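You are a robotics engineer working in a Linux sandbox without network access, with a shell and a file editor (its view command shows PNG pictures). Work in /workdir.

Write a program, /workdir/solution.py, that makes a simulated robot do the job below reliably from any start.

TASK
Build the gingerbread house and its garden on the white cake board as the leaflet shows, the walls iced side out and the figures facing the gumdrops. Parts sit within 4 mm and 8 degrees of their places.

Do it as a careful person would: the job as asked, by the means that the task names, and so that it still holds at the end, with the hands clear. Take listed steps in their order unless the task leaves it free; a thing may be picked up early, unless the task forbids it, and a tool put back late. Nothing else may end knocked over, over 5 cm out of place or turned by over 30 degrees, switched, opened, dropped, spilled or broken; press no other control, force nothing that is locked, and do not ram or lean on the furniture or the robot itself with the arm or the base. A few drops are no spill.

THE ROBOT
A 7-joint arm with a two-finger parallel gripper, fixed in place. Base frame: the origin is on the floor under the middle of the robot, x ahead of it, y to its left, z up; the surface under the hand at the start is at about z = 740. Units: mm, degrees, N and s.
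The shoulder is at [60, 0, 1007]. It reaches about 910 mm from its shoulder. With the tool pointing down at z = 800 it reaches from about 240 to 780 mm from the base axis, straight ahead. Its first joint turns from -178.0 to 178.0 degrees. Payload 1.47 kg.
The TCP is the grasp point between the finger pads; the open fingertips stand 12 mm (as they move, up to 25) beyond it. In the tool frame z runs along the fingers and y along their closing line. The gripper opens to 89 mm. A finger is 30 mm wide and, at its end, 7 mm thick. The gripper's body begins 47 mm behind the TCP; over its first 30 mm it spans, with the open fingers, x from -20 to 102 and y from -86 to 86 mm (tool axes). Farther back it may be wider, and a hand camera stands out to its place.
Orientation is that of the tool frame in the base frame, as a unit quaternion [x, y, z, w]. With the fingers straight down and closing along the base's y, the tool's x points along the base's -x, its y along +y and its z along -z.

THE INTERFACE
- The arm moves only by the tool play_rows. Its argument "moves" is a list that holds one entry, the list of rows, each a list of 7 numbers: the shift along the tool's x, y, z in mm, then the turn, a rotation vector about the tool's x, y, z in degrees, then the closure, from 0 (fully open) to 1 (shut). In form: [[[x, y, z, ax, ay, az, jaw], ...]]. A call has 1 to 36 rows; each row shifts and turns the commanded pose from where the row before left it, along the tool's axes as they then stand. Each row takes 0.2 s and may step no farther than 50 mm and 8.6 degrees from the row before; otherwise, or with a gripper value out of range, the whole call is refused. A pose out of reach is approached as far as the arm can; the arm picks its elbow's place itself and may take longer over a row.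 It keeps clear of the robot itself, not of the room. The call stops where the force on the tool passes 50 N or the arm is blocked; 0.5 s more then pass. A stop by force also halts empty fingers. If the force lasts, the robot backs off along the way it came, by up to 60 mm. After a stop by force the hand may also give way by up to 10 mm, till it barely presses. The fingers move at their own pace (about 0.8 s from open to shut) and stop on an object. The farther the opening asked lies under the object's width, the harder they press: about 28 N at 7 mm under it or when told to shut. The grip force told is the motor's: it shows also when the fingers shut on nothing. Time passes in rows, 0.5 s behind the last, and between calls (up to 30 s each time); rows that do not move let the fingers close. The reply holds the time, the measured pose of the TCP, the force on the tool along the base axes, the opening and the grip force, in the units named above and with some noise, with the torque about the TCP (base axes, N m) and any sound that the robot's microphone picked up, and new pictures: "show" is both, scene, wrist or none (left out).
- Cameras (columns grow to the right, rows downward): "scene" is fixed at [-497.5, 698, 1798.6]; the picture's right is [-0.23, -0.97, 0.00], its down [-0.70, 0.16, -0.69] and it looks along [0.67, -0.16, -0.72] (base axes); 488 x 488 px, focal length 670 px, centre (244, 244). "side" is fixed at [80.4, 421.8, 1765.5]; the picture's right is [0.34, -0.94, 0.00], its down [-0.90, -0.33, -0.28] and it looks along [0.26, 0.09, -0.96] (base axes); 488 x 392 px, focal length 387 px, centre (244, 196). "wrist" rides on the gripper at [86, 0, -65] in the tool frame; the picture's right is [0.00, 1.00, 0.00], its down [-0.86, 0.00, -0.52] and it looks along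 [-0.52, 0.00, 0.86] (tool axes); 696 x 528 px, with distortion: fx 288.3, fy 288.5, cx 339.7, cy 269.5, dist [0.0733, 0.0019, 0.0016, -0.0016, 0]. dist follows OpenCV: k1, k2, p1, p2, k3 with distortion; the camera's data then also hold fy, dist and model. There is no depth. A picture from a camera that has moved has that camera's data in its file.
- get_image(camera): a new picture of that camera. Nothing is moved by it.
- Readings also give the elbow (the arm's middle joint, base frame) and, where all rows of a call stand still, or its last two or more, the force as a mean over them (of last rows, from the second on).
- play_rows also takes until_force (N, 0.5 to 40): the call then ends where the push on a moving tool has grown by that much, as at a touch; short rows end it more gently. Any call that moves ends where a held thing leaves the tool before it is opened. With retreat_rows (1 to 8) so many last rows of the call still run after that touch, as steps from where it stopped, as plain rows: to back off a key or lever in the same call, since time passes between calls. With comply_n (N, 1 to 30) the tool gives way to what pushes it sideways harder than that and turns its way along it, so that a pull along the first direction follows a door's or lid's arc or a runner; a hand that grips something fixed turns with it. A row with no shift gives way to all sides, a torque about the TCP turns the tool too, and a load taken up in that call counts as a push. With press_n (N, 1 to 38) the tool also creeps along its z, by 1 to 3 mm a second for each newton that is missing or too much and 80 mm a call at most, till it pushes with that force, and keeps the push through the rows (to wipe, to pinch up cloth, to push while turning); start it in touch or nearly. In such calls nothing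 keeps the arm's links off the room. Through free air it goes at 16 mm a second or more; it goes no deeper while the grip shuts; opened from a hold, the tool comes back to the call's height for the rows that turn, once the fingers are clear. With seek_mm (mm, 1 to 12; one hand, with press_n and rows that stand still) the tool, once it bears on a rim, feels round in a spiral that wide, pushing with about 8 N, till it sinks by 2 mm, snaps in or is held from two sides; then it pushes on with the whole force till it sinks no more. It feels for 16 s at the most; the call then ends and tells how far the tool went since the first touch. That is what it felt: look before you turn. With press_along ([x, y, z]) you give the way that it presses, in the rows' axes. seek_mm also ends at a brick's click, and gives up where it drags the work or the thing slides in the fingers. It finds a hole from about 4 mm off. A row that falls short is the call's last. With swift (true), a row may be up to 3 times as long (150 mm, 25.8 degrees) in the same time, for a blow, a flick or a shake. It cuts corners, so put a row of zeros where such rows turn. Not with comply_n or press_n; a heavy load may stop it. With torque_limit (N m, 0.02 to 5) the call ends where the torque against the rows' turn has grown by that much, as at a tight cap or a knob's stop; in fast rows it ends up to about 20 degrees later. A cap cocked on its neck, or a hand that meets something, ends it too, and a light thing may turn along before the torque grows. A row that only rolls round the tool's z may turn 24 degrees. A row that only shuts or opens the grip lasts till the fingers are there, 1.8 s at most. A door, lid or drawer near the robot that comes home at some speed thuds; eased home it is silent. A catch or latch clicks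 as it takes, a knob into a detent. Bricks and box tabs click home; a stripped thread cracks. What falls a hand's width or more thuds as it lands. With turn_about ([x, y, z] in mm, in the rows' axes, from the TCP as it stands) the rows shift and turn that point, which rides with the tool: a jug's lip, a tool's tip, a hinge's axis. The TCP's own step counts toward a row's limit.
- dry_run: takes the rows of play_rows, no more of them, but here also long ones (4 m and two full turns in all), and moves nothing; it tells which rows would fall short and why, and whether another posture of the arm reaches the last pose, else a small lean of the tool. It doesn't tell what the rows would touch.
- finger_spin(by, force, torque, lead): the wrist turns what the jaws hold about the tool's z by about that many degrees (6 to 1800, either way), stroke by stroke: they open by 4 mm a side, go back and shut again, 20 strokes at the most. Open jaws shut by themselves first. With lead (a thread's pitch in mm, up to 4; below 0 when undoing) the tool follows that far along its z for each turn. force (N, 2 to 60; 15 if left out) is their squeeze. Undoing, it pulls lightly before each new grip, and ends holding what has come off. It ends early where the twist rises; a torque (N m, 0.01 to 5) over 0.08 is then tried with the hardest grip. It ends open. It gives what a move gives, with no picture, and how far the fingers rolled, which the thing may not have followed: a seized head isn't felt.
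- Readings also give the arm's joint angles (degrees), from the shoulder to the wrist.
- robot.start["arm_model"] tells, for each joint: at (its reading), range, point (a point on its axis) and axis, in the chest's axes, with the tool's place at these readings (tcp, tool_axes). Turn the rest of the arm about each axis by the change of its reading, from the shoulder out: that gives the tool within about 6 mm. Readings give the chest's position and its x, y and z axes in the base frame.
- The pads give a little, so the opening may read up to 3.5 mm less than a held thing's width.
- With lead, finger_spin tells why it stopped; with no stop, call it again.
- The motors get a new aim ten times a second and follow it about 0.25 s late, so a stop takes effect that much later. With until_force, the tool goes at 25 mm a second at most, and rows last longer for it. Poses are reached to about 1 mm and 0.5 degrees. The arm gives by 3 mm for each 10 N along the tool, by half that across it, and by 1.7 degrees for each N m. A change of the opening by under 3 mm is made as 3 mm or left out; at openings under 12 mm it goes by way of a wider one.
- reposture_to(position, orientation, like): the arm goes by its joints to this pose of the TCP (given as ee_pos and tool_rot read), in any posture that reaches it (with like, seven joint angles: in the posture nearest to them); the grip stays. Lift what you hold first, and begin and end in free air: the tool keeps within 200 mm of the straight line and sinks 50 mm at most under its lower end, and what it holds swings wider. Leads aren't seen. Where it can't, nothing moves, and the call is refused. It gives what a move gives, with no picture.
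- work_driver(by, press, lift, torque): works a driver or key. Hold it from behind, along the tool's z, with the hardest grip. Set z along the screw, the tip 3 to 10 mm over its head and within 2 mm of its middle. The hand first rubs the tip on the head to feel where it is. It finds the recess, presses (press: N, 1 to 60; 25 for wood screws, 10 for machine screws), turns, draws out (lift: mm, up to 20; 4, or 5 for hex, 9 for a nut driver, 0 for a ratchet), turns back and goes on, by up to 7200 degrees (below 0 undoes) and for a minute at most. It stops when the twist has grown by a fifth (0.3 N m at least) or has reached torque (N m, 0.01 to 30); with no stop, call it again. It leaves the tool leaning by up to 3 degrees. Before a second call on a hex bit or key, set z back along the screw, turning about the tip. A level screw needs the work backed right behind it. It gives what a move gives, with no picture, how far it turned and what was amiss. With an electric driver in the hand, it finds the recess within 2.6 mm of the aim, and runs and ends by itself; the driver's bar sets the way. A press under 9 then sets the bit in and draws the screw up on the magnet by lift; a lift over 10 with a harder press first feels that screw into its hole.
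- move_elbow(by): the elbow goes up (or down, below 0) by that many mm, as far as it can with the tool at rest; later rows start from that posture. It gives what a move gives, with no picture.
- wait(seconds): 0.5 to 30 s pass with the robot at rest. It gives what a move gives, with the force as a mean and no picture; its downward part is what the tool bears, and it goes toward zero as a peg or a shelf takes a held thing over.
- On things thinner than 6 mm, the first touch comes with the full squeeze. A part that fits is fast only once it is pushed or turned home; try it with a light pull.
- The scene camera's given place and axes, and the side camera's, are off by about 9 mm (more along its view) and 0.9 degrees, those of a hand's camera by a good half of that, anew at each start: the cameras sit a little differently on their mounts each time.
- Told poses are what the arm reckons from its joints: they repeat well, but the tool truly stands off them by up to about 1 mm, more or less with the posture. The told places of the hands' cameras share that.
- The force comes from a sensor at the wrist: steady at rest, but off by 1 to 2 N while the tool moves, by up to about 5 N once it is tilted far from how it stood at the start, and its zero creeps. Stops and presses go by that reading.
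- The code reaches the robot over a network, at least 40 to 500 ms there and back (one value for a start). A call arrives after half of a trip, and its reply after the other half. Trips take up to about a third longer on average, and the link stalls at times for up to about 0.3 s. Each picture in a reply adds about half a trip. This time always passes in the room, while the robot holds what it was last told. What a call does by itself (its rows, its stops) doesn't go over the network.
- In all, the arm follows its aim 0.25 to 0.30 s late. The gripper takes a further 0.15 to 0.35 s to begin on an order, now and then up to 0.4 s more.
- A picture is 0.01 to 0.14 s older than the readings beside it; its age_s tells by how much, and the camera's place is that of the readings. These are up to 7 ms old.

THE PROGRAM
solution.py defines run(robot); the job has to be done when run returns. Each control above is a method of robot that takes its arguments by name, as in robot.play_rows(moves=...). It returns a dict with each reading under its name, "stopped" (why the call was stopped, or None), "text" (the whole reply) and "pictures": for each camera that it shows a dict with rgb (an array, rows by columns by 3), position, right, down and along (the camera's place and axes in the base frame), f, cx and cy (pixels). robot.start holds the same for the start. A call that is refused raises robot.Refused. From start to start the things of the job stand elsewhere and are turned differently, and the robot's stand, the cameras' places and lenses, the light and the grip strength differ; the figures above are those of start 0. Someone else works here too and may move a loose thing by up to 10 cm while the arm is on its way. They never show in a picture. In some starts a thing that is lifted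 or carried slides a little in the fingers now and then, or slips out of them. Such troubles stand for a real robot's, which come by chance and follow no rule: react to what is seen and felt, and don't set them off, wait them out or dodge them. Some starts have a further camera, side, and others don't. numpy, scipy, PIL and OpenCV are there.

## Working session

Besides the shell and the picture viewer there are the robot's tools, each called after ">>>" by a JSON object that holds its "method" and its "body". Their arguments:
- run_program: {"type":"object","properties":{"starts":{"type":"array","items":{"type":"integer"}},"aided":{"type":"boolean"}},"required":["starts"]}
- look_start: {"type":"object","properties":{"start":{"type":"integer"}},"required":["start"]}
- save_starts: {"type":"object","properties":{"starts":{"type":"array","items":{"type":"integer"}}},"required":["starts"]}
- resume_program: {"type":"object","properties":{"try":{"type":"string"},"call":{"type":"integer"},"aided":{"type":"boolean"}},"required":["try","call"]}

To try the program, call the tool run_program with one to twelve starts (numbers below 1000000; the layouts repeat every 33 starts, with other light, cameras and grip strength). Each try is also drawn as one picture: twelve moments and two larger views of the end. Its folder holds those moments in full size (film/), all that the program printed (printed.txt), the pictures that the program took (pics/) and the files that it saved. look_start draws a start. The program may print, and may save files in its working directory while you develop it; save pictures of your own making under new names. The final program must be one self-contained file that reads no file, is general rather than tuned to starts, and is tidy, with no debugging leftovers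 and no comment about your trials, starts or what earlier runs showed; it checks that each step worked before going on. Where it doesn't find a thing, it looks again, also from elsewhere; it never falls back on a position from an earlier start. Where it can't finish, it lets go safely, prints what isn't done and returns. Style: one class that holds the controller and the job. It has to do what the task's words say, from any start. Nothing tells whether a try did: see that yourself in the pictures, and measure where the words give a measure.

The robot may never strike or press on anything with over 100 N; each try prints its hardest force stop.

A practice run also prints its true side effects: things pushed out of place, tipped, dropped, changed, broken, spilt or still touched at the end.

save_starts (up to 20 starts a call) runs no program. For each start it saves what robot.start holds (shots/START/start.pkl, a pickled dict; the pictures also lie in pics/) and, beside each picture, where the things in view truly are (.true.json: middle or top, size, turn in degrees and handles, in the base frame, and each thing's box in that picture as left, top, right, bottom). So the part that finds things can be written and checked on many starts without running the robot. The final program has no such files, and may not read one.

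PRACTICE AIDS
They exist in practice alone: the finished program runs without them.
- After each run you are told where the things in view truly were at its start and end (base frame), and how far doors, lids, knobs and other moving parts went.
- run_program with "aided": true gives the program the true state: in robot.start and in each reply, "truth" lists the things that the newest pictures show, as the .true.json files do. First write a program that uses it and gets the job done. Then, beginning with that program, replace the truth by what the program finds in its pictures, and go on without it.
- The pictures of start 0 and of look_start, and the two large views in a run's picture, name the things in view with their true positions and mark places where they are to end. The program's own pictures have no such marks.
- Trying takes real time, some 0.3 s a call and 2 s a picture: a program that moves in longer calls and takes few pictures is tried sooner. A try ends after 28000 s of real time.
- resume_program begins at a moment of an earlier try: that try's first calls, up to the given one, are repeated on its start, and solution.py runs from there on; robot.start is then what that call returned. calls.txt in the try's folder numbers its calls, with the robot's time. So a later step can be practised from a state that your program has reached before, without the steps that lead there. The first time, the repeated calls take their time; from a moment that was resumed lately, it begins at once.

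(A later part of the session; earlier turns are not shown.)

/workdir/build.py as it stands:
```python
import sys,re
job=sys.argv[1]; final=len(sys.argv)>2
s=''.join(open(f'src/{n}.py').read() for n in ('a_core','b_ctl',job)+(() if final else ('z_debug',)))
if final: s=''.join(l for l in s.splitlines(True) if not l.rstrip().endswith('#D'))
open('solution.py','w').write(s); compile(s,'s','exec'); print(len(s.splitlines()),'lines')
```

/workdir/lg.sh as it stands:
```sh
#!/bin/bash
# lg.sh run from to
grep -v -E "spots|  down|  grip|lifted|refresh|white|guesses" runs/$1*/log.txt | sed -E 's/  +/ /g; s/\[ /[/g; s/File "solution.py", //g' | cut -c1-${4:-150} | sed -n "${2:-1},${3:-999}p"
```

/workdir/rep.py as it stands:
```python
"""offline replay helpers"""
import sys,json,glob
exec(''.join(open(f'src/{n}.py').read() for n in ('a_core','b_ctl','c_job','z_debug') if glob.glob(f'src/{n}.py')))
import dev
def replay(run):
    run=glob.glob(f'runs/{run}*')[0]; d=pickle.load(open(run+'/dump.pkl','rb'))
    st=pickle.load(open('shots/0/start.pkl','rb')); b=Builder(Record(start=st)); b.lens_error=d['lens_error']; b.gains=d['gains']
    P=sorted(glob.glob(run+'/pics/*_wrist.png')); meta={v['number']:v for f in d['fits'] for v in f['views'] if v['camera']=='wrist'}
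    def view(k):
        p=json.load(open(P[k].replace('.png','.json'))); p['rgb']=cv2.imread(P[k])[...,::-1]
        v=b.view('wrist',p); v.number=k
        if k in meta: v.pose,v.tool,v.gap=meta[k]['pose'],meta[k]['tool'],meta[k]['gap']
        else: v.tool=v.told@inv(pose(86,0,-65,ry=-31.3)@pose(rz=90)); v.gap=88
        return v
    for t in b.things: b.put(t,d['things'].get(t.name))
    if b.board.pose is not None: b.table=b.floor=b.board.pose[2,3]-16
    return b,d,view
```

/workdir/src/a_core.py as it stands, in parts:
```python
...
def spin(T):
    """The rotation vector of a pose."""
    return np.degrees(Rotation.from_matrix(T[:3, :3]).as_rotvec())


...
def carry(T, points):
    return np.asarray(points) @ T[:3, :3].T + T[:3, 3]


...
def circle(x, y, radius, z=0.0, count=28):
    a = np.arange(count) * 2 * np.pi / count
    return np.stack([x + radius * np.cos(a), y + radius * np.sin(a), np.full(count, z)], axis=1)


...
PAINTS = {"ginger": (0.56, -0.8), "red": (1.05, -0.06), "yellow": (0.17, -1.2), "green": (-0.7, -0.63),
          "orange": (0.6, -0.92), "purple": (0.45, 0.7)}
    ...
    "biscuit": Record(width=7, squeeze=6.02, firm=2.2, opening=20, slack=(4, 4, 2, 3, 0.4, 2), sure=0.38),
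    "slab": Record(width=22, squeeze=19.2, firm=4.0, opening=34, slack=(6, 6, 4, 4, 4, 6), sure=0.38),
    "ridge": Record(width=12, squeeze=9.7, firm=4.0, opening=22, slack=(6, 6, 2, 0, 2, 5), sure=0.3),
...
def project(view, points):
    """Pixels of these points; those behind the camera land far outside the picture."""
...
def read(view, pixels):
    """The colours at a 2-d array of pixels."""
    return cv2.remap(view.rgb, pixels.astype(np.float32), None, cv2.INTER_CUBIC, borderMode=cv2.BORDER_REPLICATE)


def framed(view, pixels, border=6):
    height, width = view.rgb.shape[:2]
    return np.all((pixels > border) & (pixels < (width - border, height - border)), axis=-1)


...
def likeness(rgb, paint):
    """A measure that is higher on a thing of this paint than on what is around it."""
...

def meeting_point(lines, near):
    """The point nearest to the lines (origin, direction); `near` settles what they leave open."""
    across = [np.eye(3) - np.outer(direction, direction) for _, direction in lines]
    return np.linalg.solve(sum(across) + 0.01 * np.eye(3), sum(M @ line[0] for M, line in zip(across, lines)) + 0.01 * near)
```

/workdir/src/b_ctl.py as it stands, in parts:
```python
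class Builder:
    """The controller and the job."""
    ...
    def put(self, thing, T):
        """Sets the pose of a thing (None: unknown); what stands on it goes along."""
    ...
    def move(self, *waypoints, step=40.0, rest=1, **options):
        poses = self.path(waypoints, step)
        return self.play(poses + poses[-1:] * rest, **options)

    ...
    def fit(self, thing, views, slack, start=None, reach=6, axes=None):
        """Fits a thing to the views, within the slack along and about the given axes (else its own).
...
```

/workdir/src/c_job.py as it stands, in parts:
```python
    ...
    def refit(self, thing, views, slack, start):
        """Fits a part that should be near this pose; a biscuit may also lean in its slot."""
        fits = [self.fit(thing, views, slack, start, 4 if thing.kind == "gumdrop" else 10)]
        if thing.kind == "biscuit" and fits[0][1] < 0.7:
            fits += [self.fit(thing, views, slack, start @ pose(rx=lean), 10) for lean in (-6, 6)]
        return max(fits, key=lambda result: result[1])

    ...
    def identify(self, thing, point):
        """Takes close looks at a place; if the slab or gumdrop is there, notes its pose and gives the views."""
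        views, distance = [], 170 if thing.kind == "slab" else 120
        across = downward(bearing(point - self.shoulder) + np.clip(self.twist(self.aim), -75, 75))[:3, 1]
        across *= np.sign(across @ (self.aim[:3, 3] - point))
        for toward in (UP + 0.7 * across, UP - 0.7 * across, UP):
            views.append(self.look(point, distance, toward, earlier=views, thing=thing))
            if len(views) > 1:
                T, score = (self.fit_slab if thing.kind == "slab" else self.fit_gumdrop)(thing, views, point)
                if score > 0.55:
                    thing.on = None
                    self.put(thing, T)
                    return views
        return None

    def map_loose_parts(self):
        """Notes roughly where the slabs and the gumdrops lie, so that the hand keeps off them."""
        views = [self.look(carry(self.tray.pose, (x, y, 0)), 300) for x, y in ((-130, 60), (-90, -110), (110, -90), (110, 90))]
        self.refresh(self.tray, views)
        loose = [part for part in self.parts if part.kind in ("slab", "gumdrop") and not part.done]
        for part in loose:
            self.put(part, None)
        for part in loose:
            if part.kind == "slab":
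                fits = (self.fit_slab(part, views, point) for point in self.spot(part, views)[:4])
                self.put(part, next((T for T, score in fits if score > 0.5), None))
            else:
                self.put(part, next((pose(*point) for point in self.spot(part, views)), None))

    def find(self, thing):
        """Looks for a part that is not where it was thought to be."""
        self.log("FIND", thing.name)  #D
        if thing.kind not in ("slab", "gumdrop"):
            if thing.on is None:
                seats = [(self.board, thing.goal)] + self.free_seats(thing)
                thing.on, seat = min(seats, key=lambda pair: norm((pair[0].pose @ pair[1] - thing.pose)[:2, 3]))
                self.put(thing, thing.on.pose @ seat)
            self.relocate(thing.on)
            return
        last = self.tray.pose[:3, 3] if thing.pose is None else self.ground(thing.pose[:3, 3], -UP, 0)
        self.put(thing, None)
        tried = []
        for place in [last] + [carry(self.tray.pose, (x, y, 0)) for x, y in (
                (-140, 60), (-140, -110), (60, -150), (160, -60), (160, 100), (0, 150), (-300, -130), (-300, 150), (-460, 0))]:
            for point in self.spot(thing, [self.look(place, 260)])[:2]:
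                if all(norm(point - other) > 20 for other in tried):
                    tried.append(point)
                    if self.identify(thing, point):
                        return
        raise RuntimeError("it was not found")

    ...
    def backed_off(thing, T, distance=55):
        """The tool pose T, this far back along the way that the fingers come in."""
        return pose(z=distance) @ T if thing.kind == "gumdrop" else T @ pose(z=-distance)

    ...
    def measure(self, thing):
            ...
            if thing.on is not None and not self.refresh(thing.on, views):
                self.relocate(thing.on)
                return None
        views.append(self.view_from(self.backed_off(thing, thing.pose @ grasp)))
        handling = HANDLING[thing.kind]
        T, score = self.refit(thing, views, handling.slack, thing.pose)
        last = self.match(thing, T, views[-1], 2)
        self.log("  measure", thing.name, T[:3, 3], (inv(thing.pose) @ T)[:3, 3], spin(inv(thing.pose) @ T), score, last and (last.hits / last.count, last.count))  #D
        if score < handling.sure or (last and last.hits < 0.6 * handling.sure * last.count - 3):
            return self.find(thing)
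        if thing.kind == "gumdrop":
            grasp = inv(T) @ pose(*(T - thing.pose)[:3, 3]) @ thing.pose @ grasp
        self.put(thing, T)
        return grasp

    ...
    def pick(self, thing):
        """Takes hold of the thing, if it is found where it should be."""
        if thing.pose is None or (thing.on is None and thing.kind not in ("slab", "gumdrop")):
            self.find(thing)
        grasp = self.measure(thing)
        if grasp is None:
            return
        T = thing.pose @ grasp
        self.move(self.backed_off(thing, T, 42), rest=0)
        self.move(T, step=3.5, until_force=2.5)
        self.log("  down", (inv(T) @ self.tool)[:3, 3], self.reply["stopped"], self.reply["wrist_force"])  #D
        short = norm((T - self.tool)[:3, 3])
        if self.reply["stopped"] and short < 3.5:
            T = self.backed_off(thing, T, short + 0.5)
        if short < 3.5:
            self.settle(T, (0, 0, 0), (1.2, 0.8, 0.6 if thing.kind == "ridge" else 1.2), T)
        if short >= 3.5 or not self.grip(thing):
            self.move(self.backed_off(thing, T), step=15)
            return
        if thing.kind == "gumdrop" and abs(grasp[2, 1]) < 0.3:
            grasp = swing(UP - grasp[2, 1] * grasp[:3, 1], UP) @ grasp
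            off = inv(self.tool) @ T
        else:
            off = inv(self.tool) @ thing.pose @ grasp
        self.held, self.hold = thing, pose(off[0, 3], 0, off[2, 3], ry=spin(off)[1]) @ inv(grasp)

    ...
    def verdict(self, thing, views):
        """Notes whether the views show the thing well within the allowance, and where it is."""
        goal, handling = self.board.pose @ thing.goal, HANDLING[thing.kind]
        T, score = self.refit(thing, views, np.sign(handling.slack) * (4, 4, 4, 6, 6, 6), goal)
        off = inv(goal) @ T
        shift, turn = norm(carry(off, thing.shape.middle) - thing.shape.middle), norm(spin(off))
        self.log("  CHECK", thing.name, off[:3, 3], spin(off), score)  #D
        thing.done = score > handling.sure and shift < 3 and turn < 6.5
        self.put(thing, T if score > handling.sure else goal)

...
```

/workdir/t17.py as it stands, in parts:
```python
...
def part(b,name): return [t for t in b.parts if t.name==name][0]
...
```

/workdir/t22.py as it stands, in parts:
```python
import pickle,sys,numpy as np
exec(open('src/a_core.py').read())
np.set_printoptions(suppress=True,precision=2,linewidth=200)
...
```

```bash
cd /workdir && ./lg.sh 021_start4 1 999 170 | head -230
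```

```text
[2 9s] board [405.3 456.18 747.71] -44.53 0.99
[3 11s] leaflet [259.79 180.12 -9.76] 1.96 0.79
[4 15s] tray [287.99 -21.39 -0.68] 7.47 0.73
[5 19s] rack [-290.8 -19.97 -1.24] 0.04 0.7
[11 38s] calibration [5.72 1.1 8.19 0. 0. -0.46 2.26 -0.5 -9.09 -0.28 0.34 0.54] [1.0, 0.99, 0.98, 0.98, 0.99, 1.0, 0.99, 0.99, 0.99, 0.84]
[15 49s] slab right roof slab [623.77 331.53 755.63] 142.33 1.02 0.91 -755.35
[15 49s] slab left roof slab [568.61 259.61 756.76] 142.56 0.63 0.93 -630.01
[15 49s] == door gable 0
[15 49s] grasp door gable 2.68 side 0.01 tilt 10.0 span 614.88 room 18.5 [16.73 -0. 104.57] 
[18 68s] measure door gable [186.54 698.38 744.99] [0.14 0.17 -0.22] [0.13 0.03 -0.15] 0.86 (0.8659001351504167, 223)
[23 76s] place door gable board side 0.0 tilt 9.99 room 25.0 lean 0.0 745.89
[24 80s] truth door gable [0.16 0.24 -0.7 ]
[24 80s] hold 0.87 [-0.04 -0.3 -0.01] [-0.26 0.03 -0.05] loose 0.9 [-0.31 -0.29 1.14] [-0.35 0.2 -0.11] 3.5
[28 88s] peck [0. 0.] [-0.23 0.1 ] 5.27 free [0.1, -0.1, -0.6]
[29 90s] slid in True [1.56 0.32 3.64] [0.2, -0.2, -0.8]
[30 92s] seated [0.15 0.18 -0.96] None [0.0, -0.4, 0.0]
[33 104s] CHECK door gable [-0.33 0.45 -0.73] [0.18 0.08 0.1 ] 0.85
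[33 104s] == back gable 0
[33 104s] grasp back gable 8.09 side -180.0 tilt 30.0 span 637.26 room 25.0 [-48.17 -0. 93.13] 
[35 109s] measure back gable [235.54 748.08 744.98] [-0.17 0.16 0.11] [0.13 0.05 -0.05] 0.93 (0.9548746636854578, 166)
[40 118s] place back gable board side 0.0 tilt 30.19 room 25.0 lean 0.0 745.96
[41 126s] truth back gable [0.23 -0.56 -1.13]
[41 126s] hold 0.91 [-0.07 -0.34 -0.03] [0.1 -0.09 -0.05] loose 0.94 [0.27 -0.32 -0.14] [0.13 -0.71 -0.08] 3.7
[46 134s] peck [0. 0.] [-0.04 0.17] 5.54 free [-0.4, 0.0, -0.4]
[47 137s] slid in True [-1.46 -0.54 4.25] [-0.5, -0.2, -0.5]
[48 139s] seated [-0.57 0.22 -1.06] None [-0.5, 0.0, 0.2]
[51 146s] CHECK back gable [0.32 0.76 -1.08] [0.33 0.01 -0.3 ] 0.94
[51 146s] == left wall 0
[51 146s] grasp left wall 1.82 side -180.0 tilt 0.0 span 519.54 room 18.5 [-0. -0. 61.77] 
[53 154s] measure left wall [211.04 573.68 744.94] [-0.12 -0.39 -0.88] [-0.56 0.02 -0.16] 0.83 (0.781752761941704, 149)
[58 163s] place left wall board side 90.0 tilt 0.03 room 15.18 lean 0.0 746.31
[59 168s] truth gingerbread wall [-0.15 -0.3 -0.77]
[59 168s] hold 0.83 [-0.08 -0.16 -0.05] [0.21 -0.04 -0.13] loose 0.84 [-0.21 -0.14 -0.24] [0.25 0.08 -0.16] 2.6
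[66 184s] peck [0. 0.] [-0.32 -0.23] 4.99 free [-0.4, 0.0, -0.3]
[67 186s] seated [0.25 -0.58 0.11] STOP [-0.3, 0.1, -0.4]
[70 192s] CHECK left wall [0. -0.19 -0.7 ] [0.42 -0.52 -0.71] 0.89
[70 192s] == right wall 0
[70 192s] grasp right wall 2.08 side -0.01 tilt 0.0 span 592.94 room 19.61 [0. -0. 61.77] 
[73 208s] measure right wall [120.87 664.48 745.07] [-0.33 -0.36 -0.19] [-0.21 -0.01 -0.08] 0.85 (0.8076067623536451, 149)
[78 216s] place right wall board side 90.0 tilt 0.14 room 15.34 lean 0.0 746.2
[79 220s] truth gingerbread wall [0.56 -0.06 -0.63]
[79 220s] hold 0.78 [0.01 -0.29 -0.03] [-0.17 -0.02 -0.15] loose 0.78 [0.25 -0.26 -0.08] [-0.23 -0.33 -0.2 ] 3.2
[84 234s] peck [0. 0.] [-0.16 -0.14] 4.24 STOP [0.0, -0.1, -0.2]
[85 236s] seated [-0.11 -0.09 -0.94] None [-0.2, 0.2, -0.2]
[88 242s] CHECK right wall [-0. -0.12 -0.61] [0.43 0.07 0.07] 0.85
[88 242s] == inspect
[90 249s] CHECK door gable [-0.31 0.36 -0.46] [0.22 0.27 0.24] 0.7
[90 249s] CHECK back gable [0.36 0.84 -0.77] [0.6 0.08 -0.16] 0.85
[90 249s] CHECK left wall [0. -0.08 -0.74] [0.29 -0.12 -0.05] 0.93
[90 249s] CHECK right wall [-0. -0.12 -1.01] [0.32 0.02 0.09] 0.92
[90 249s] == right roof slab 0
[90 249s] grasp right roof slab 1.42 side 7.31 tilt 1.02 span 582.0 room 7.96 [0. -0. 33.42] 
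[92 255s] measure right roof slab [623.77 331.43 755.87] [0.06 -0.08 0.24] [0.42 0.41 0.08] 0.92 (0.8481136110677615, 163)
[97 264s] place right roof slab board side 90.03 tilt 40.0 room 17.68 lean 40.0 834.9
[98 268s] truth roof slab [0.13 0.09 -0.32]
[98 268s] hold 0.65 [0.07 -0.14 -0.07] [0.05 -0.05 0.06] loose 0.74 [0.75 -0.06 -0.33] [0.03 -0.25 0.09] 8.4
[101 274s] laid [0.15 -0.37 -0.75] STOP [0.3, -0.8, -0.1]
[104 282s] CHECK right roof slab [0.97 0.37 -0.73] [0.3 0.32 -0.01] 0.96
[104 282s] == left roof slab 0
[104 282s] grasp left roof slab 1.84 side -22.53 tilt 0.63 span 498.85 room 9.31 [-0. -0. 33.42] 
[106 286s] measure left roof slab [569.03 259.8 756.09] [0.22 0.41 -0.67] [-0.26 -0.14 -0.01] 0.93 (0.9305888041810022, 190)
[111 295s] place left roof slab board side -120.04 tilt 39.93 room 13.99 lean 40.0 835.01
[113 306s] truth roof slab [0.63 0.19 -0.05]
[113 306s] hold 0.82 [-0.24 0.02 0.01] [-0.07 -0.21 0.12] loose 0.86 [-0.58 -0.04 0.49] [0.02 -0.49 0.02] 7.9
[116 311s] laid [-0.48 0.47 0.69] STOP [-0.6, 0.3, 0.5]
[119 318s] CHECK left roof slab [-0.98 -0.05 0.01] [-0.1 0.25 -0.09] 0.91
[119 318s] == inspect
[121 326s] CHECK back gable [0.82 0.69 -0.34] [0.57 -0.11 0.22] 0.83
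[121 326s] CHECK right roof slab [0.85 0.55 -0.2 ] [0.41 -0.06 0.01] 0.91
[121 326s] CHECK left roof slab [-1.74 -0.6 0.27] [0.87 0.05 -0.33] 0.76
[121 326s] == ridge stick 0
[121 326s] grasp ridge stick 2.48 side -172.47 tilt 0.0 span 431.15 room 8.96 [-0. -0. 21.88] 
[123 342s] measure ridge stick [524.7 201.71 768.03] [0.57 0.06 0.27] [-0. 0.11 0.08] 0.71 (0.8691071199283684, 150)
[128 351s] place ridge stick board side 90.0 tilt 0.01 room 4.05 lean 0.0 868.72
[129 356s] truth long candy stick [-0.04 0.18 -0.27]
[129 356s] hold 0.66 [0.13 -0.16 0.01] [0.02 0.01 -0.03] loose 0.71 [0.34 -0.11 0.37] [0.02 2.74 0.02] 12.2
[132 361s] laid [0.18 -0.1 0.29] STOP [-0.4, 0.4, 0.3]
[135 367s] CHECK ridge stick [0.24 0.65 0.49] [0. -0.48 0.02] 0.77
[135 367s] == back left post 0
[135 367s] grasp back left post 2.0 side 82.52 tilt 0.0 span 533.82 room 20.98 [-0. -0. 56.88] 
[137 374s] measure back left post [650.93 144.82 744.62] [-0.02 -0.24 -0.23] [-0.27 0.08 -0. ] 0.81 (0.8426652908301102, 63)
[142 382s] place back left post board side 30.0 tilt 0.23 room 6.89 lean 0.0 746.02
[143 388s] truth short candy stick [-0.58 0.43 -0.68]
[143 388s] hold 0.49 [-0.07 -0.06 -0.14] [0.04 0.05 -0. ] loose 0.48 [-2.24 -0.1 0.57] [0.02 -4.61 0. ] 11.2
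[153 401s] peck [0. 0.] [-0.2 -0.16] 1.57 STOP [-0.3, 0.1, -0.2]
[161 412s] peck [0.2 0.2] [-0.01 0.09] 4.67 free [-0.2, 0.5, 0.2]
[162 414s] seated [-0.27 0.05 -0.57] None [-0.4, 0.1, 0.4]
[165 421s] CHECK back left post [-0.7 0.35 -0.43] [-0.24 0.8 0. ] 0.4
[165 421s] == back right post 0
[165 421s] grasp back right post 1.97 side 97.45 tilt 0.0 span 572.09 room 20.98 [0. -0. 56.88] 
[167 430s] measure back right post [680.04 183.07 744.82] [-0.49 -0.34 -0.05] [-0.14 0.38 0. ] 0.82 (0.8425473606979136, 62)
[172 439s] place back right post board side 135.0 tilt 0.14 room 4.87 lean 0.0 745.89
[173 442s] truth short candy stick [-0.19 0.24 0.12]
[173 442s] hold 0.51 [-0.09 0.09 -0.1 ] [-0.04 -0.02 -0. ] loose 0.38 [-0.56 0.04 0.11] [-0.02 -0.9 -0. ] 10.2
[179 452s] peck [0. 0.] [-0.13 0.01] 4.77 free [-0.2, 0.2, -0.1]
[180 453s] seated [0.56 -0.4 1.33] STOP [-0.5, 0.4, -0.2]
[183 460s] CHECK back right post [0.25 -0.22 -0.13] [-0.15 0.48 -0. ] 0.47
[183 460s] == front left post 0
[183 460s] grasp front left post 2.8 side 112.44 tilt 10.0 span 583.21 room 18.43 [-8.16 -0. 56.17] 
[185 467s] measure front left post [709.87 221.01 744.49] [0.07 -0.24 -0.12] [-0.14 -0.09 0. ] 0.75 (0.7314477592811267, 62)
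[190 476s] place front left post board side 90.0 tilt 9.86 room 9.17 lean 0.0 746.0
[190 476s] tight way -1.06 2.31
[191 481s] truth short candy stick [-0.39 0.48 -0.38]
[191 481s] hold 0.0 [0. -0. 0.] [0. -0. 0.] loose 0.0 [0. -0. 0.] [0. -0. 0.] 11.5
[201 495s] peck [0. 0.] [0.11 0.46] 4.25 free [-0.1, 0.4, -0.5]
[202 497s] seated [-0.1 0.13 -0.55] STOP [-0.4, 0.2, 0.0]
[204 501s] tight way -0.17 18.36
[205 504s] CHECK front left post [3.61 -0.61 -0.26] [1.19 3.88 0. ] 0.19
[206 508s] CHECK front left post [-0.48 0.06 -0.12] [-0.61 0.62 0. ] 0.27
[206 508s] == front right post 0
[206 508s] grasp front right post 3.9 side 82.47 tilt 10.0 span 609.77 room 18.43 [-8.16 -0. 56.17] 
[208 516s] measure front right post [738.49 259.14 745.05] [-0.41 -0.14 0.3 ] [-0.2 0.05 0. ] 0.74 (0.7237396041485415, 65)
[213 524s] place front right post board side 90.0 tilt 9.78 room 9.53 lean 0.0 746.18
[213 524s] tight way -1.04 2.58
[214 529s] truth short candy stick [0.4 0.06 0.43]
[214 529s] hold 0.6 [0.05 0.02 0.07] [0. -0.01 0. ] loose 0.63 [-0.02 0.05 0.23] [0.01 0.02 0. ] 10.9
[221 540s] peck [0. 0.] [-0.1 0.17] 4.82 free [-0.3, 0.4, -0.6]
[222 542s] seated [-0. -0.23 -0.31] STOP [-0.4, 0.6, 0.2]
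[225 549s] CHECK front right post [-0.7 0.26 0.01] [-0.34 0.7 0. ] 0.27
[225 549s] == left tree 0
[225 549s] grasp left tree 1.71 side 0.01 tilt 0.0 span 569.86 room 23.12 [0. -0. 73.03] 
[227 554s] measure left tree [280.77 604.1 744.71] [-0.14 0.49 -0.81] [0.18 -0.08 -0.81] 0.8 (0.8819907083597158, 82)
[234 565s] place left tree board side 0.0 tilt 0.22 room 7.7 lean 0.0 745.82
[235 567s] truth gingerbread tree [1.18 0.28 -2.09]
[235 567s] hold 0.7 [0.01 -0.11 -0. ] [0.03 0.01 -0.02] loose 0.79 [1.77 -0.11 1.16] [0.04 0.11 -0.03] 3.1
[239 574s] peck [0. 0.] [-0.16 0.33] 3.28 free [-0.3, 0.1, -0.5]
[240 578s] slid in True [-1.21 0.18 3.89] [-0.1, 0.2, -0.5]
[241 579s] seated [-0.01 0.11 -0.41] None [-0.6, -0.1, -0.1]
[244 585s] CHECK left tree [0.4 -0.13 -0.58] [-0.03 0.1 0.94] 0.76
[244 585s] == right tree 0
[244 585s] grasp right tree 3.04 side 0.05 tilt 15.0 span 610.5 room 21.97 [16.39 -0. 70.88] 
[246 601s] measure right tree [329.94 652.44 745.93] [-0.08 -0.83 0.26] [-0.17 0.25 1.77] 0.8 (0.8997795102056214, 100)
[251 609s] place right tree board side -0.0 tilt 15.03 room 10.9 lean 0.0 745.93
[252 614s] truth gingerbread tree [-0.35 -0.2 -0.61]
[252 614s] hold 0.76 [-0.02 -0.09 -0.02] [0.03 -0.02 -0.03] loose 0.79 [-0.25 -0.08 -0.8 ] [0.04 -0.06 -0.04] 2.6
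[258 623s] peck [0. 0.] [-0.82 0.22] 1.39 STOP [-0.2, -0.1, -0.5]
[263 630s] peck [0. -0.6] [0.13 -0.9 ] 3.58 free [0.1, 0.1, -0.5]
[264 633s] slid in True [2.12 -0.48 4.09] [0.2, 0.5, -0.3]
[265 635s] seated [0.57 -0.34 -0.31] STOP [0.1, 0.2, -0.1]
[268 641s] CHECK right tree [-0.59 0.21 -1.31] [0.42 -0.52 -3. ] 0.8
[268 641s] == man 0
[268 641s] grasp man 2.37 side -0.01 tilt 0.0 span 472.55 room 25.0 [0. -0. 63.09] 
[272 662s] measure man [155.47 537.51 745.39] [0.51 -0.09 -0.64] [-0.21 0.02 0.17] 0.82 (0.7919049064879308, 90)
[277 670s] place man board side 0.0 tilt 0.08 room 3.54 lean 0.0 746.4
[278 673s] truth gingerbread man [-0.13 -0.02 -0.06]
[278 673s] hold 0.75 [-0.01 -0.32 -0.02] [0.06 -0.01 -0.07] loose 0.77 [0.17 -0.31 -1.2 ] [0.09 -0.11 -0.1 ] 2.8
[283 681s] peck [0. 0.] [-0.43 -0.25] 3.56 free [-0.5, 0.3, -0.1]
[284 684s] slid in True [-1.71 -0.19 3.86] [-0.4, 0.3, -0.4]
[285 687s] seated [-0.22 0.02 -0.74] STOP [-0.5, 0.5, -0.1]
[288 693s] CHECK man [0.38 0.5 -0.5 ] [0.21 0.16 0.01] 0.83
[288 693s] == snowman 0
[288 693s] grasp snowman 2.58 side 0.01 tilt 5.0 span 520.31 room 25.0 [4.76 -0. 64.11] 
[291 710s] measure snowman [85.05 608.16 744.96] [0.11 -0.09 -0.39] [-0.25 -0.02 0.33] 0.85 (0.8190468664517373, 61)
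[296 719s] place snowman board side 0.0 tilt 4.97 room 5.02 lean 0.0 746.04
[297 723s] truth gingerbread snowman [-0.53 0.2 -0.85]
[297 723s] hold 0.72 [-0.01 -0.26 -0. ] [0.08 -0.01 -0.06] loose 0.81 [-0.52 -0.25 -1.71] [0.12 0.35 -0.08] 3.2
[305 734s] peck [0. 0.] [-0.05 0.37] 3.65 free [-0.1, 0.0, -0.3]
[306 738s] slid in True [1.58 -0.09 3.53] [-0.3, 0.2, -0.4]
[307 740s] seated [0.87 -0.51 0.43] STOP [-0.2, -0.1, -0.2]
[310 746s] CHECK snowman [-0.56 0.18 -1.07] [-0.2 -0.07 -0.21] 0.86
[310 746s] == red gumdrop 0
[312 753s] gumdrop red gumdrop [486.54 -82.08 -6.99] axis [0.62 -0.78 -0.03] 0.83 next 0.52
[312 753s] grasp red gumdrop 27.17 side 128.43 tilt 60.0 span 579.27 room 2.28 [-10. 0. 21.46] 19.34
[313 758s] measure red gumdrop [696.13 50.97 749.04] [-0.02 -0.02 0.07] [0.43 0.25 0. ] 0.84 (0.8816729465597148, 46)
[318 766s] place red gumdrop tray side 135.0 tilt 10.0 room 3.65 lean 22.24 767.76
[319 770s] hold 0.77 [-0. 0.01 0.01] [-0. 0. -0.] loose 0.78 [-0.22 -0.01 0.24] [-0. -0.03 0. ] 7.8
[322 776s] laid [0.25 0.49 -0.2 ] None [-0.4, 0.2, -0.2]
[324 779s] == red gumdrop 1
[326 788s] gumdrop red gumdrop [276.06 -31.55 9.51] axis [-0. 0.01 1. ] 0.91 next 0.71
[326 788s] grasp red gumdrop 1.87 side 45.0 tilt 0.0 span 497.94 room 3.63 [-0. 0. 18.96] 0.47
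[327 790s] measure red gumdrop [582.99 235.5 765.52] [0.03 -0.02 -0.01] [0.25 -0.87 -0. ] 0.94 (0.9913387552239018, 44)
[332 799s] place red gumdrop board side 90.0 tilt 0.74 room 1.56 lean 0.0 763.53
[333 803s] hold 0.77 [0.14 0.01 0.16] [0. 0.01 0. ] loose 0.8 [0.27 0.04 0.27] [-0. 0.06 0. ] 7.8
[336 809s] laid [0.15 -0.24 -0.26] None [-0.2, -0.2, -0.4]
[339 815s] CHECK red gumdrop [0.04 0.2 -1.14] [0.63 0.36 -0. ] 0.87
[339 815s] == yellow gumdrop 0
[341 822s] gumdrop yellow gumdrop [171.06 -159.54 -5.63] axis [0.19 -0. 0.98] 0.7 next 0.63
[341 822s] grasp yellow gumdrop 5.56 side 7.52 tilt 15.0 span 372.8 room 1.85 [10. 0. 21.46] 0.17
[342 825s] measure yellow gumdrop [418.29 219.14 750.49] [-0.02 0.07 0.05] [-0.22 1.05 0. ] 0.73 (0.9429648817673462, 28)
[347 833s] place yellow gumdrop board side 105.0 tilt 4.29 room 3.0 lean 0.0 762.36
[348 838s] hold 0.41 [0.02 -0.01 0.02] [0. -0. -0.] loose 0.78 [1.82 0.01 0.12] [0. 0.86 0. ] 5.3
[348 838s] SLID
[349 839s] hold 0.78 [0.07 -0.05 0.06] [0.01 0. -0.01] loose 0.79 [0.19 -0.06 0. ] [0.01 0.11 -0.01] 5.4
[352 844s] laid [0.39 0.28 1.29] STOP [-0.3, -0.2, 0.4]
[355 850s] CHECK yellow gumdrop [-0.29 0.32 -0.94] [1.16 0.29 0. ] 0.87
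[355 850s] == green gumdrop 0
[356 856s] OFF [-1.61 -2.17 1.08] [0.11 -0.13 0.27] [1.5, 58.7, 11.8, 61.8, 12.5, 41.2, -119.6]
[357 859s] gumdrop green gumdrop [462.64 120.48 -7.07] axis [-0.96 -0.27 -0. ] 0.9 next 0.75
[357 859s] grasp green gumdrop 28.03 side 16.06 tilt 45.0 span 616.0 room 3.27 [-11. 0. 21.46] 21.54
[358 863s] measure green gumdrop [822.51 211.16 748.93] [0.11 -0.09 0.02] [-0.1 -0.76 -0. ] 0.9 (0.916625930977772, 46)
[365 874s] place green gumdrop tray side 15.0 tilt 20.0 room 1.55 lean 24.18 769.5
[366 878s] hold 0.65 [-0.06 -0.05 -0.02] [0. 0. 0.01] loose 0.7 [-1.02 -0.06 0.64] [0.01 0.94 0.01] 8.0
[369 884s] laid [-0.31 0.24 -0.77] None [0.1, -0.3, -0.4]
[371 887s] == green gumdrop 1
[373 892s] gumdrop green gumdrop [287.72 -34.8 9.54] axis [-0. 0.01 1. ] 0.89 next 0.66
[373 892s] grasp green gumdrop 1.95 side 15.0 tilt 0.0 span 499.21 room 3.84 [-0. 0. 18.96] 0.5
[374 895s] measure green gumdrop [589.09 225.02 765.58] [0.1 0.12 -0.08] [0.2 0.21 -0. ] 0.88 (0.9168231854609978, 44)
[379 903s] place green gumdrop board side 0.0 tilt 0.03 room 1.56 lean 0.0 763.49
[380 907s] hold 0.58 [0.09 -0.18 0.09] [0.01 0.01 -0. ] loose 0.6 [0.27 -0.19 0.17] [0.02 -0.06 -0. ] 7.5
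[384 914s] laid [-0.24 0.38 1.15] STOP [-0.2, -0.1, -0.2]
[387 919s] CHECK green gumdrop [-0.98 1.01 -1.04] [0.17 1.06 0. ] 0.86
[387 919s] == orange gumdrop 0
[389 929s] gumdrop orange gumdrop [356.9 167.41 -6.68] axis [-0.62 -0.78 -0.04] 0.79 next 0.61
[389 929s] grasp orange gumdrop 54.6 side 90.0 tilt 30.0 span 606.16 room 1.89 [-6. 0. 21.46] 44.0
[390 931s] measure orange gumdrop [780.88 319.16 749.35] [0.12 -0.07 0.13] [0.47 1.23 0. ] 0.84 (0.9358328762739283, 46)
[395 940s] place orange gumdrop tray side 15.0 tilt 0.0 room 8.27 lean 67.26 767.77
[396 944s] hold 0.36 [-0.05 -0.18 -0.07] [0.02 -0.02 0.01] loose 0.34 [0.13 -0.16 -0.28] [0.03 -0.27 0.01] 21.2
[399 950s] laid [-0.13 0.25 -0.01] STOP [-0.1, 0.2, -0.4]
[401 953s] == orange gumdrop 1
[403 963s] gumdrop orange gumdrop [277.38 -36.44 9.07] axis [-0.93 0.36 -0. ] 0.83 next 0.51
[403 963s] grasp orange gumdrop 28.38 side -21.25 tilt 45.0 span 534.23 room 3.28 [-11. 0. 21.46] 21.61
[404 968s] measure orange gumdrop [580.92 231.09 765.02] [-0.02 -0.1 0.02] [0.44 -1.08 -0. ] 0.84 (0.8874975987301837, 46)
[409 976s] place orange gumdrop tray side 15.0 tilt 20.0 room 1.55 lean 24.51 769.52
[410 980s] hold 0.58 [0.02 -0.06 0.05] [0. 0.02 0.01] loose 0.69 [-1.01 -0.06 0.89] [0. 1.06 0.02] 4.9
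[413 986s] laid [0.18 0.06 -0.5 ] None [0.3, -0.3, -0.4]
[415 989s] == orange gumdrop 2
[417 994s] gumdrop orange gumdrop [290.24 -33.64 9.27] axis [0. -0.01 1. ] 0.91 next 0.63
[417 994s] grasp orange gumdrop 2.02 side 15.0 tilt 0.0 span 501.48 room 3.61 [-0. -0. 18.96] 0.49
[418 997s] measure orange gumdrop [591.88 223.99 765.38] [-0.02 0.07 0.15] [-0.38 -0.32 -0. ] 0.92 (0.963903985201679, 44)
[423 1005s] place orange gumdrop board side 75.0 tilt 0.37 room 1.56 lean 0.0 763.41
[423 1005s] tight way -1.39 10.92
[424 1009s] hold 0.76 [0.08 -0.16 0.08] [0.01 0.01 -0. ] loose 0.76 [0.13 -0.16 0.1 ] [0.01 -0.11 -0. ] 5.6
[428 1016s] laid [0.01 -0.05 -0.4 ] None [-0.3, 0.3, -0.3]
[431 1022s] CHECK orange gumdrop [-0.22 0.04 -0.97] [-0.43 0.39 0. ] 0.86
[431 1022s] == purple gumdrop 0
[433 1030s] gumdrop purple gumdrop [418.76 -133.78 9.59] axis [0. 0.01 1. ] 0.88 next 0.62
[433 1030s] grasp purple gumdrop 1.85 side 15.0 tilt 0.0 span 479.37 room 3.36 [0. -0. 18.96] 0.52
[434 1033s] measure purple gumdrop [611.45 62.02 765.42] [-0.02 0. 0. ] [-0.46 -0.06 -0. ] 0.92 (0.9480563467196194, 44)
[439 1042s] place purple gumdrop board side 90.0 tilt 0.01 room 1.56 lean 0.0 763.75
[440 1045s] hold 0.59 [0.11 -0.11 0.12] [0. 0.01 0. ] loose 0.63 [0.07 -0.12 0.51] [0.01 -0.14 0. ] 7.8
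```

```bash
cd /workdir && cp -r src src_021 && python - <<'E'
import re
p='src/c_job.py'; s=open(p).read()
def rep(a,b):
    global s
    assert s.count(a)==1,(s.count(a),a)
    s=s.replace(a,b)
# knob check
rep('''        if score < handling.sure or (last and last.hits < 0.6 * handling.sure * last.count - 3):
            return self.find(thing)
''','''        if score < handling.sure or (last and last.hits < 0.6 * handling.sure * last.count - 3):
            return self.find(thing)
        if thing.kind == "slab" and not shows_knob(views[-1], T):
            return self.find(thing)
''')
rep('''            self.move(self.backed_off(thing, T), step=15)
            return
        if thing.kind == "gumdrop" and abs''','''            self.trouble = "the fingers did not get hold of it"
            self.move(self.backed_off(thing, T), step=15)
            return self.find(thing)
        if thing.kind == "gumdrop" and abs''')
rep('''        self.log("FIND", thing.name)  #D
''','''        self.log("FIND", thing.name)  #D
''')
rep('''        self.put(thing, None)
        tried = []''','''        thing.on = None
        self.put(thing, None)
        tried = []''')
rep('''        for part in loose:
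            self.put(part, None)
''','''        for part in loose:
            part.on = None
            self.put(part, None)
''')
rep('''        T, score = self.refit(thing, views, np.sign(handling.slack) * (4, 4, 4, 6, 6, 6), goal)
''','''        free = np.sign(handling.slack)
        T, score = self.fit(thing, views, free * (1, 1, 1, 2, 2, 2), goal, 4)
        other = self.refit(thing, views, free * (4, 4, 4, 6, 6, 6), goal)
        self.log("  tight", thing.name, (inv(goal) @ T)[:3, 3], spin(inv(goal) @ T), score, "loose", other[1])  #D
        if other[1] > score + 0.08:
            T, score = other
''')
open(p,'w').write(s)
p='src/a_core.py'; s=open(p).read()
rep('''def meeting_point(''','''def shows_knob(view, T):
    """Whether the picture is red where a slab at the pose T has its knob."""
    colours = read(view, project(view, carry(T, circle(0, 0, 5, 22)))[None])
    return np.median(likeness(colours, "red")) > 0.4 * norm(PAINTS["red"])


def meeting_point(''')
rep("slack=(6, 6, 4, 4, 4, 6), sure=0.38)","slack=(6, 6, 4, 4, 4, 6), sure=0.5)")
open(p,'w').write(s)
E
cat > t27.py <<'E'
"""knob redness in slab fits"""
exec(open('rep.py').read())
Builder.log=lambda s,*a: None
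for run in sys.argv[1:]:
    b,d,view=replay(run); out=[]
    for f in d['fits']:
        if 'slab' not in f['name'] or f['score']<0.38: continue
        v=view(f['views'][-1]['number']); px=project(v,carry(f['T'],circle(0,0,5,22)))
        if not framed(v,px).all(): continue
        out.append((f['call'],round(float(f['score']),2),round(float(np.median(likeness(read(v,px[None]),'red'))/norm(PAINTS['red'])),2)))
    print(run,out)
E
python t27.py 021_start19 021_start4 020_start8 020_start9 020_start1 020_start2 | cut -c1-1100
```

```text
021_start19 [(15, 0.82, 0.9), (15, 0.82, 0.9), (15, 0.82, 0.9), (15, 0.87, -0.13), (15, 0.87, -0.13), (15, 0.87, -0.13), (97, 0.9, 0.96), (103, 0.88, 0.73), (103, 0.87, 0.75), (109, 0.95, 0.91), (111, 0.4, -0.31), (123, 0.53, -0.29), (135, 0.4, -0.31), (147, 0.57, -0.32), (159, 0.76, -0.3), (171, 0.59, -0.32)]
021_start4 [(15, 0.91, 0.92), (15, 0.91, 0.92), (15, 0.91, 0.92), (15, 0.93, -0.2), (15, 0.93, -0.2), (15, 0.49, -0.19), (92, 0.92, 0.96), (98, 0.65, 0.73), (98, 0.74, 0.76), (104, 0.96, 0.9), (106, 0.93, 0.94), (113, 0.82, 0.52), (113, 0.86, 0.56), (119, 0.91, 0.78), (121, 0.91, 0.92), (448, 0.79, 0.92), (448, 0.83, 0.59)]
020_start8 [(15, 0.92, -0.01), (15, 0.91, -0.01), (15, 0.92, -0.01), (15, 0.88, -0.03), (15, 0.88, -0.02), (15, 0.88, -0.02), (102, 0.87, 0.9), (106, 0.92, 0.68), (106, 0.94, 0.69), (108, 0.87, 0.82), (108, 0.94, 0.82), (115, 0.85, 0.52), (117, 0.9, 0.87), (121, 0.87, 0.73), (121, 0.88, 0.76), (123, 0.83, 0.61), (123, 0.81, 0.55), (129, 0.95, 0.8)]
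020_start9 [(15, 0.96, -0.02), (15, 0.96, -0.02), (15, 0.96, -0.02), (15, 0.61, -0.17), (15, 0.48, -0.17), (15, 0.66, -0.18), (92, 0.88, 0.91), (96, 0.93, 0.77), (96, 0.96, 0.77), (98, 0.88, 0.71), (98, 0.96, 0.72), (104, 0.74, 0.75), (107, 0.85, 0.85), (111, 0.95, 0.5), (111, 0.95, 0.5), (113, 0.92, 0.72), (113, 0.93, 0.71), (119, 0.93, 0.78)]
020_start1 [(15, 0.91, 0.85), (15, 0.91, 0.85), (15, 0.92, 0.85), (15, 0.97, -0.18), (15, 0.97, -0.18), (15, 0.49, -0.15), (98, 0.85, 0.97), (102, 0.92, 0.94), (102, 0.9, 0.94), (104, 0.9, 0.69), (104, 0.91, 0.7), (110, 0.57, 0.65), (112, 0.87, 0.94), (116, 0.92, 0.8), (116, 0.91, 0.8), (118, 0.89, 0.84), (118, 0.91, 0.83), (124, 0.81, 0.82)]
020_start2 [(16, 0.95, 0.87), (16, 0.95, 0.87), (16, 0.95, 0.87), (16, 0.92, -0.05), (16, 0.92, -0.05), (16, 0.92, -0.05)]
```

```bash
cd /workdir && sed -i 's/> 0.4 \* norm(PAINTS\["red"\])/> 0.25 * norm(PAINTS["red"])/' src/a_core.py && python build.py c_job
```

```text
1540 lines
```

>>> {"method": "run_program", "body": {"starts": [19,33,51,57], "aided": true}}

```text
start 19: the program ran to its end; ended at 1187 s after 452 calls; force stops 0; side effects: none; picture: runs/022_start19/film.png
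truly, at the start (base frame, mm): slotted cake board middle [433.0, 133.0, 748.0], turned -90.0 degrees; back gable middle [545.0, 462.0, 804.0], turned -90.0 degrees; door gable middle [475.0, 462.0, 804.0], turned -90.0 degrees; gingerbread wall middle [405.0, 484.0, 779.0], turned -90.0 degrees; gingerbread wall middle [405.0, 356.0, 779.0], turned -90.0 degrees; gingerbread tree middle [545.0, 328.0, 786.0], turned -90.0 degrees; gingerbread tree middle [475.0, 328.0, 786.0], turned -90.0 degrees; gingerbread man middle [340.0, 370.0, 779.0], turned -90.0 degrees; gingerbread snowman middle [340.0, 470.0, 780.0], turned -90.0 degrees; roof slab middle [507.0, -108.0, 767.0], turned -87.0 degrees; roof slab middle [417.0, -113.0, 767.0], turned -87.0 degrees; long candy stick middle [345.0, -117.0, 768.0], turned 3.0 degrees; short candy stick middle [528.0, -242.0, 775.0], turned 93.0 degrees; short candy stick middle [480.0, -244.0, 775.0], turned 93.0 degrees; short candy stick middle [432.0, -247.0, 775.0], turned 93.0 degrees; short candy stick middle [384.0, -250.0, 775.0], turned 93.0 degrees
truly, at the end (base frame, mm): slotted cake board middle [433.0, 133.0, 748.0], turned -90.0 degrees; back gable middle [523.0, 133.0, 804.0], turned 90.0 degrees; door gable middle [423.0, 132.0, 804.0], turned -90.0 degrees; gingerbread wall middle [474.0, 81.0, 779.0], turned 0.0 degrees; gingerbread wall middle [473.0, 184.0, 779.0], turned 180.0 degrees; gingerbread tree middle [459.0, 30.0, 786.0], turned -90.0 degrees; gingerbread tree middle [458.0, 235.0, 786.0], turned -90.0 degrees; gingerbread man middle [383.0, 224.0, 779.0], turned -90.0 degrees; gingerbread snowman middle [383.0, 41.0, 780.0], turned -90.0 degrees; roof slab middle [472.0, 173.0, 844.0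], turned -179.0 degrees; roof slab middle [473.0, 93.0, 844.0], turned 1.0 degrees; long candy stick middle [473.0, 133.0, 869.0], turned 91.0 degrees; short candy stick middle [381.0, 96.0, 776.0], turned 30.0 degrees; short candy stick middle [381.0, 169.0, 776.0], turned 58.0 degrees; short candy stick middle [521.0, 23.0, 776.0], turned 121.0 degrees; short candy stick middle [520.0, 243.0, 776.0], turned 60.0 degrees
The house and its garden are built.
cpu 65 calls 443 shots 158

start 33: the program ran to its end; ended at 1170 s after 567 calls; force stops 0; side effects: none; picture: runs/022_start33/film.png
truly, at the start (base frame, mm): slotted cake board middle [375.0, 488.0, 748.0], turned -45.0 degrees; back gable middle [200.0, 783.0, 804.0], turned -45.0 degrees; door gable middle [151.0, 733.0, 804.0], turned -45.0 degrees; gingerbread wall middle [86.0, 699.0, 779.0], turned -45.0 degrees; gingerbread wall middle [176.0, 609.0, 779.0], turned -45.0 degrees; gingerbread tree middle [295.0, 688.0, 786.0], turned -45.0 degrees; gingerbread tree middle [245.0, 639.0, 786.0], turned -45.0 degrees; gingerbread man middle [120.0, 573.0, 779.0], turned -45.0 degrees; gingerbread snowman middle [50.0, 643.0, 780.0], turned -45.0 degrees; roof slab middle [544.0, 437.0, 767.0], turned 138.0 degrees; roof slab middle [539.0, 298.0, 767.0], turned -45.0 degrees; long candy stick middle [487.0, 247.0, 768.0], turned 45.0 degrees; short candy stick middle [707.0, 276.0, 775.0], turned 135.0 degrees; short candy stick middle [673.0, 242.0, 775.0], turned 135.0 degrees; short candy stick middle [639.0, 208.0, 775.0], turned 135.0 degrees; short candy stick middle [605.0, 174.0, 775.0], turned 135.0 degrees
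truly, at the end (base frame, mm): slotted cake board middle [375.0, 488.0, 748.0], turned -45.0 degrees; back gable middle [439.0, 552.0, 804.0], turned 135.0 degrees; door gable middle [368.0, 481.0, 804.0], turned -45.0 degrees; gingerbread wall middle [440.0, 480.0, 779.0], turned 45.0 degrees; gingerbread wall middle [367.0, 553.0, 779.0], turned -135.0 degrees; gingerbread tree middle [465.0, 433.0, 786.0], turned -45.0 degrees; gingerbread tree middle [320.0, 578.0, 786.0], turned -45.0 degrees; gingerbread man middle [274.0, 517.0, 779.0], turned -45.0 degrees; gingerbread snowman middle [404.0, 387.0, 780.0], turned -45.0 degrees; roof slab middle [375.0, 545.0, 844.0], turned -135.0 degrees; roof slab middle [431.0, 487.0, 844.0], turned 45.0 degrees; long candy stick middle [403.0, 516.0, 869.0], turned 135.0 degrees; short candy stick middle [364.0, 426.0, 776.0], turned 104.0 degrees; short candy stick middle [313.0, 476.0, 776.0], turned 120.0 degrees; short candy stick middle [514.0, 472.0, 776.0], turned -179.0 degrees; short candy stick middle [359.0, 628.0, 776.0], turned -120.0 degrees
The house and its garden are built.
cpu 53 calls 565 shots 165

start 51: the program ran to its end; ended at 1056 s after 467 calls; force stops 0; side effects: none; picture: runs/022_start51/film.png
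truly, at the start (base frame, mm): slotted cake board middle [375.0, 488.0, 748.0], turned -45.0 degrees; back gable middle [200.0, 783.0, 804.0], turned -45.0 degrees; door gable middle [151.0, 733.0, 804.0], turned -45.0 degrees; gingerbread wall middle [86.0, 699.0, 779.0], turned -45.0 degrees; gingerbread wall middle [176.0, 609.0, 779.0], turned -45.0 degrees; gingerbread tree middle [295.0, 688.0, 786.0], turned -45.0 degrees; gingerbread tree middle [245.0, 639.0, 786.0], turned -45.0 degrees; gingerbread man middle [120.0, 573.0, 779.0], turned -45.0 degrees; gingerbread snowman middle [50.0, 643.0, 780.0], turned -45.0 degrees; roof slab middle [632.0, 355.0, 767.0], turned 127.0 degrees; roof slab middle [539.0, 298.0, 767.0], turned -45.0 degrees; long candy stick middle [487.0, 247.0, 768.0], turned 45.0 degrees; short candy stick middle [707.0, 276.0, 775.0], turned 135.0 degrees; short candy stick middle [673.0, 242.0, 775.0], turned 135.0 degrees; short candy stick middle [639.0, 208.0, 775.0], turned 135.0 degrees; short candy stick middle [605.0, 174.0, 775.0], turned 135.0 degrees
truly, at the end (base frame, mm): slotted cake board middle [375.0, 488.0, 748.0], turned -45.0 degrees; back gable middle [439.0, 552.0, 804.0], turned 135.0 degrees; door gable middle [367.0, 481.0, 804.0], turned -45.0 degrees; gingerbread wall middle [440.0, 480.0, 779.0], turned 45.0 degrees; gingerbread wall middle [367.0, 553.0, 779.0], turned -135.0 degrees; gingerbread tree middle [465.0, 433.0, 786.0], turned -45.0 degrees; gingerbread tree middle [320.0, 578.0, 786.0], turned -45.0 degrees; gingerbread man middle [275.0, 517.0, 779.0], turned -45.0 degrees; gingerbread snowman middle [404.0, 388.0, 780.0], turned -45.0 degrees; roof slab middle [375.0, 545.0,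 844.0], turned -135.0 degrees; roof slab middle [432.0, 489.0, 844.0], turned 45.0 degrees; long candy stick middle [404.0, 517.0, 869.0], turned -45.0 degrees; short candy stick middle [364.0, 425.0, 776.0], turned 105.0 degrees; short candy stick middle [313.0, 476.0, 776.0], turned 135.0 degrees; short candy stick middle [515.0, 472.0, 776.0], turned 165.0 degrees; short candy stick middle [359.0, 628.0, 776.0], turned -120.0 degrees
The house and its garden are built.
cpu 50 calls 467 shots 154

start 57: the program ran to its end; ended at 1026 s after 440 calls; force stops 0; side effects: none; picture: runs/022_start57/film.png
truly, at the start (base frame, mm): slotted cake board middle [431.0, 401.0, 748.0], turned -46.0 degrees; back gable middle [271.0, 712.0, 804.0], turned -45.0 degrees; door gable middle [221.0, 663.0, 804.0], turned -45.0 degrees; gingerbread wall middle [156.0, 629.0, 779.0], turned -45.0 degrees; gingerbread wall middle [247.0, 538.0, 779.0], turned -45.0 degrees; gingerbread tree middle [366.0, 617.0, 786.0], turned -45.0 degrees; gingerbread tree middle [316.0, 568.0, 786.0], turned -45.0 degrees; gingerbread man middle [191.0, 502.0, 779.0], turned -45.0 degrees; gingerbread snowman middle [120.0, 573.0, 780.0], turned -45.0 degrees; roof slab middle [694.0, 278.0, 767.0], turned -45.0 degrees; roof slab middle [630.0, 215.0, 767.0], turned -45.0 degrees; long candy stick middle [578.0, 164.0, 768.0], turned 45.0 degrees; short candy stick middle [798.0, 191.0, 775.0], turned 135.0 degrees; short candy stick middle [764.0, 158.0, 775.0], turned 135.0 degrees; short candy stick middle [730.0, 124.0, 775.0], turned 135.0 degrees; short candy stick middle [695.0, 90.0, 775.0], turned 135.0 degrees
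truly, at the end (base frame, mm): slotted cake board middle [431.0, 401.0, 748.0], turned -46.0 degrees; back gable middle [496.0, 464.0, 804.0], turned 134.0 degrees; door gable middle [424.0, 394.0, 804.0], turned -46.0 degrees; gingerbread wall middle [496.0, 393.0, 779.0], turned 44.0 degrees; gingerbread wall middle [424.0, 466.0, 779.0], turned -136.0 degrees; gingerbread tree middle [521.0, 345.0, 786.0], turned -46.0 degrees; gingerbread tree middle [377.0, 491.0, 786.0], turned -46.0 degrees; gingerbread man middle [332.0, 431.0, 779.0], turned -46.0 degrees; gingerbread snowman middle [460.0, 301.0, 780.0], turned -46.0 degrees; roof slab middle [488.0, 400.0, 844.0], turned 44.0 degrees; roof slab middle [432.0, 457.0, 844.0], turned -136.0 degrees; long candy stick middle [460.0, 429.0, 869.0], turned 134.0 degrees; short candy stick middle [419.0, 339.0, 776.0], turned 179.0 degrees; short candy stick middle [369.0, 391.0, 776.0], turned 149.0 degrees; short candy stick middle [571.0, 384.0, 776.0], turned 179.0 degrees; short candy stick middle [418.0, 541.0, 776.0], turned 104.0 degrees
The house and its garden are built.
cpu 47 calls 438 shots 143
```

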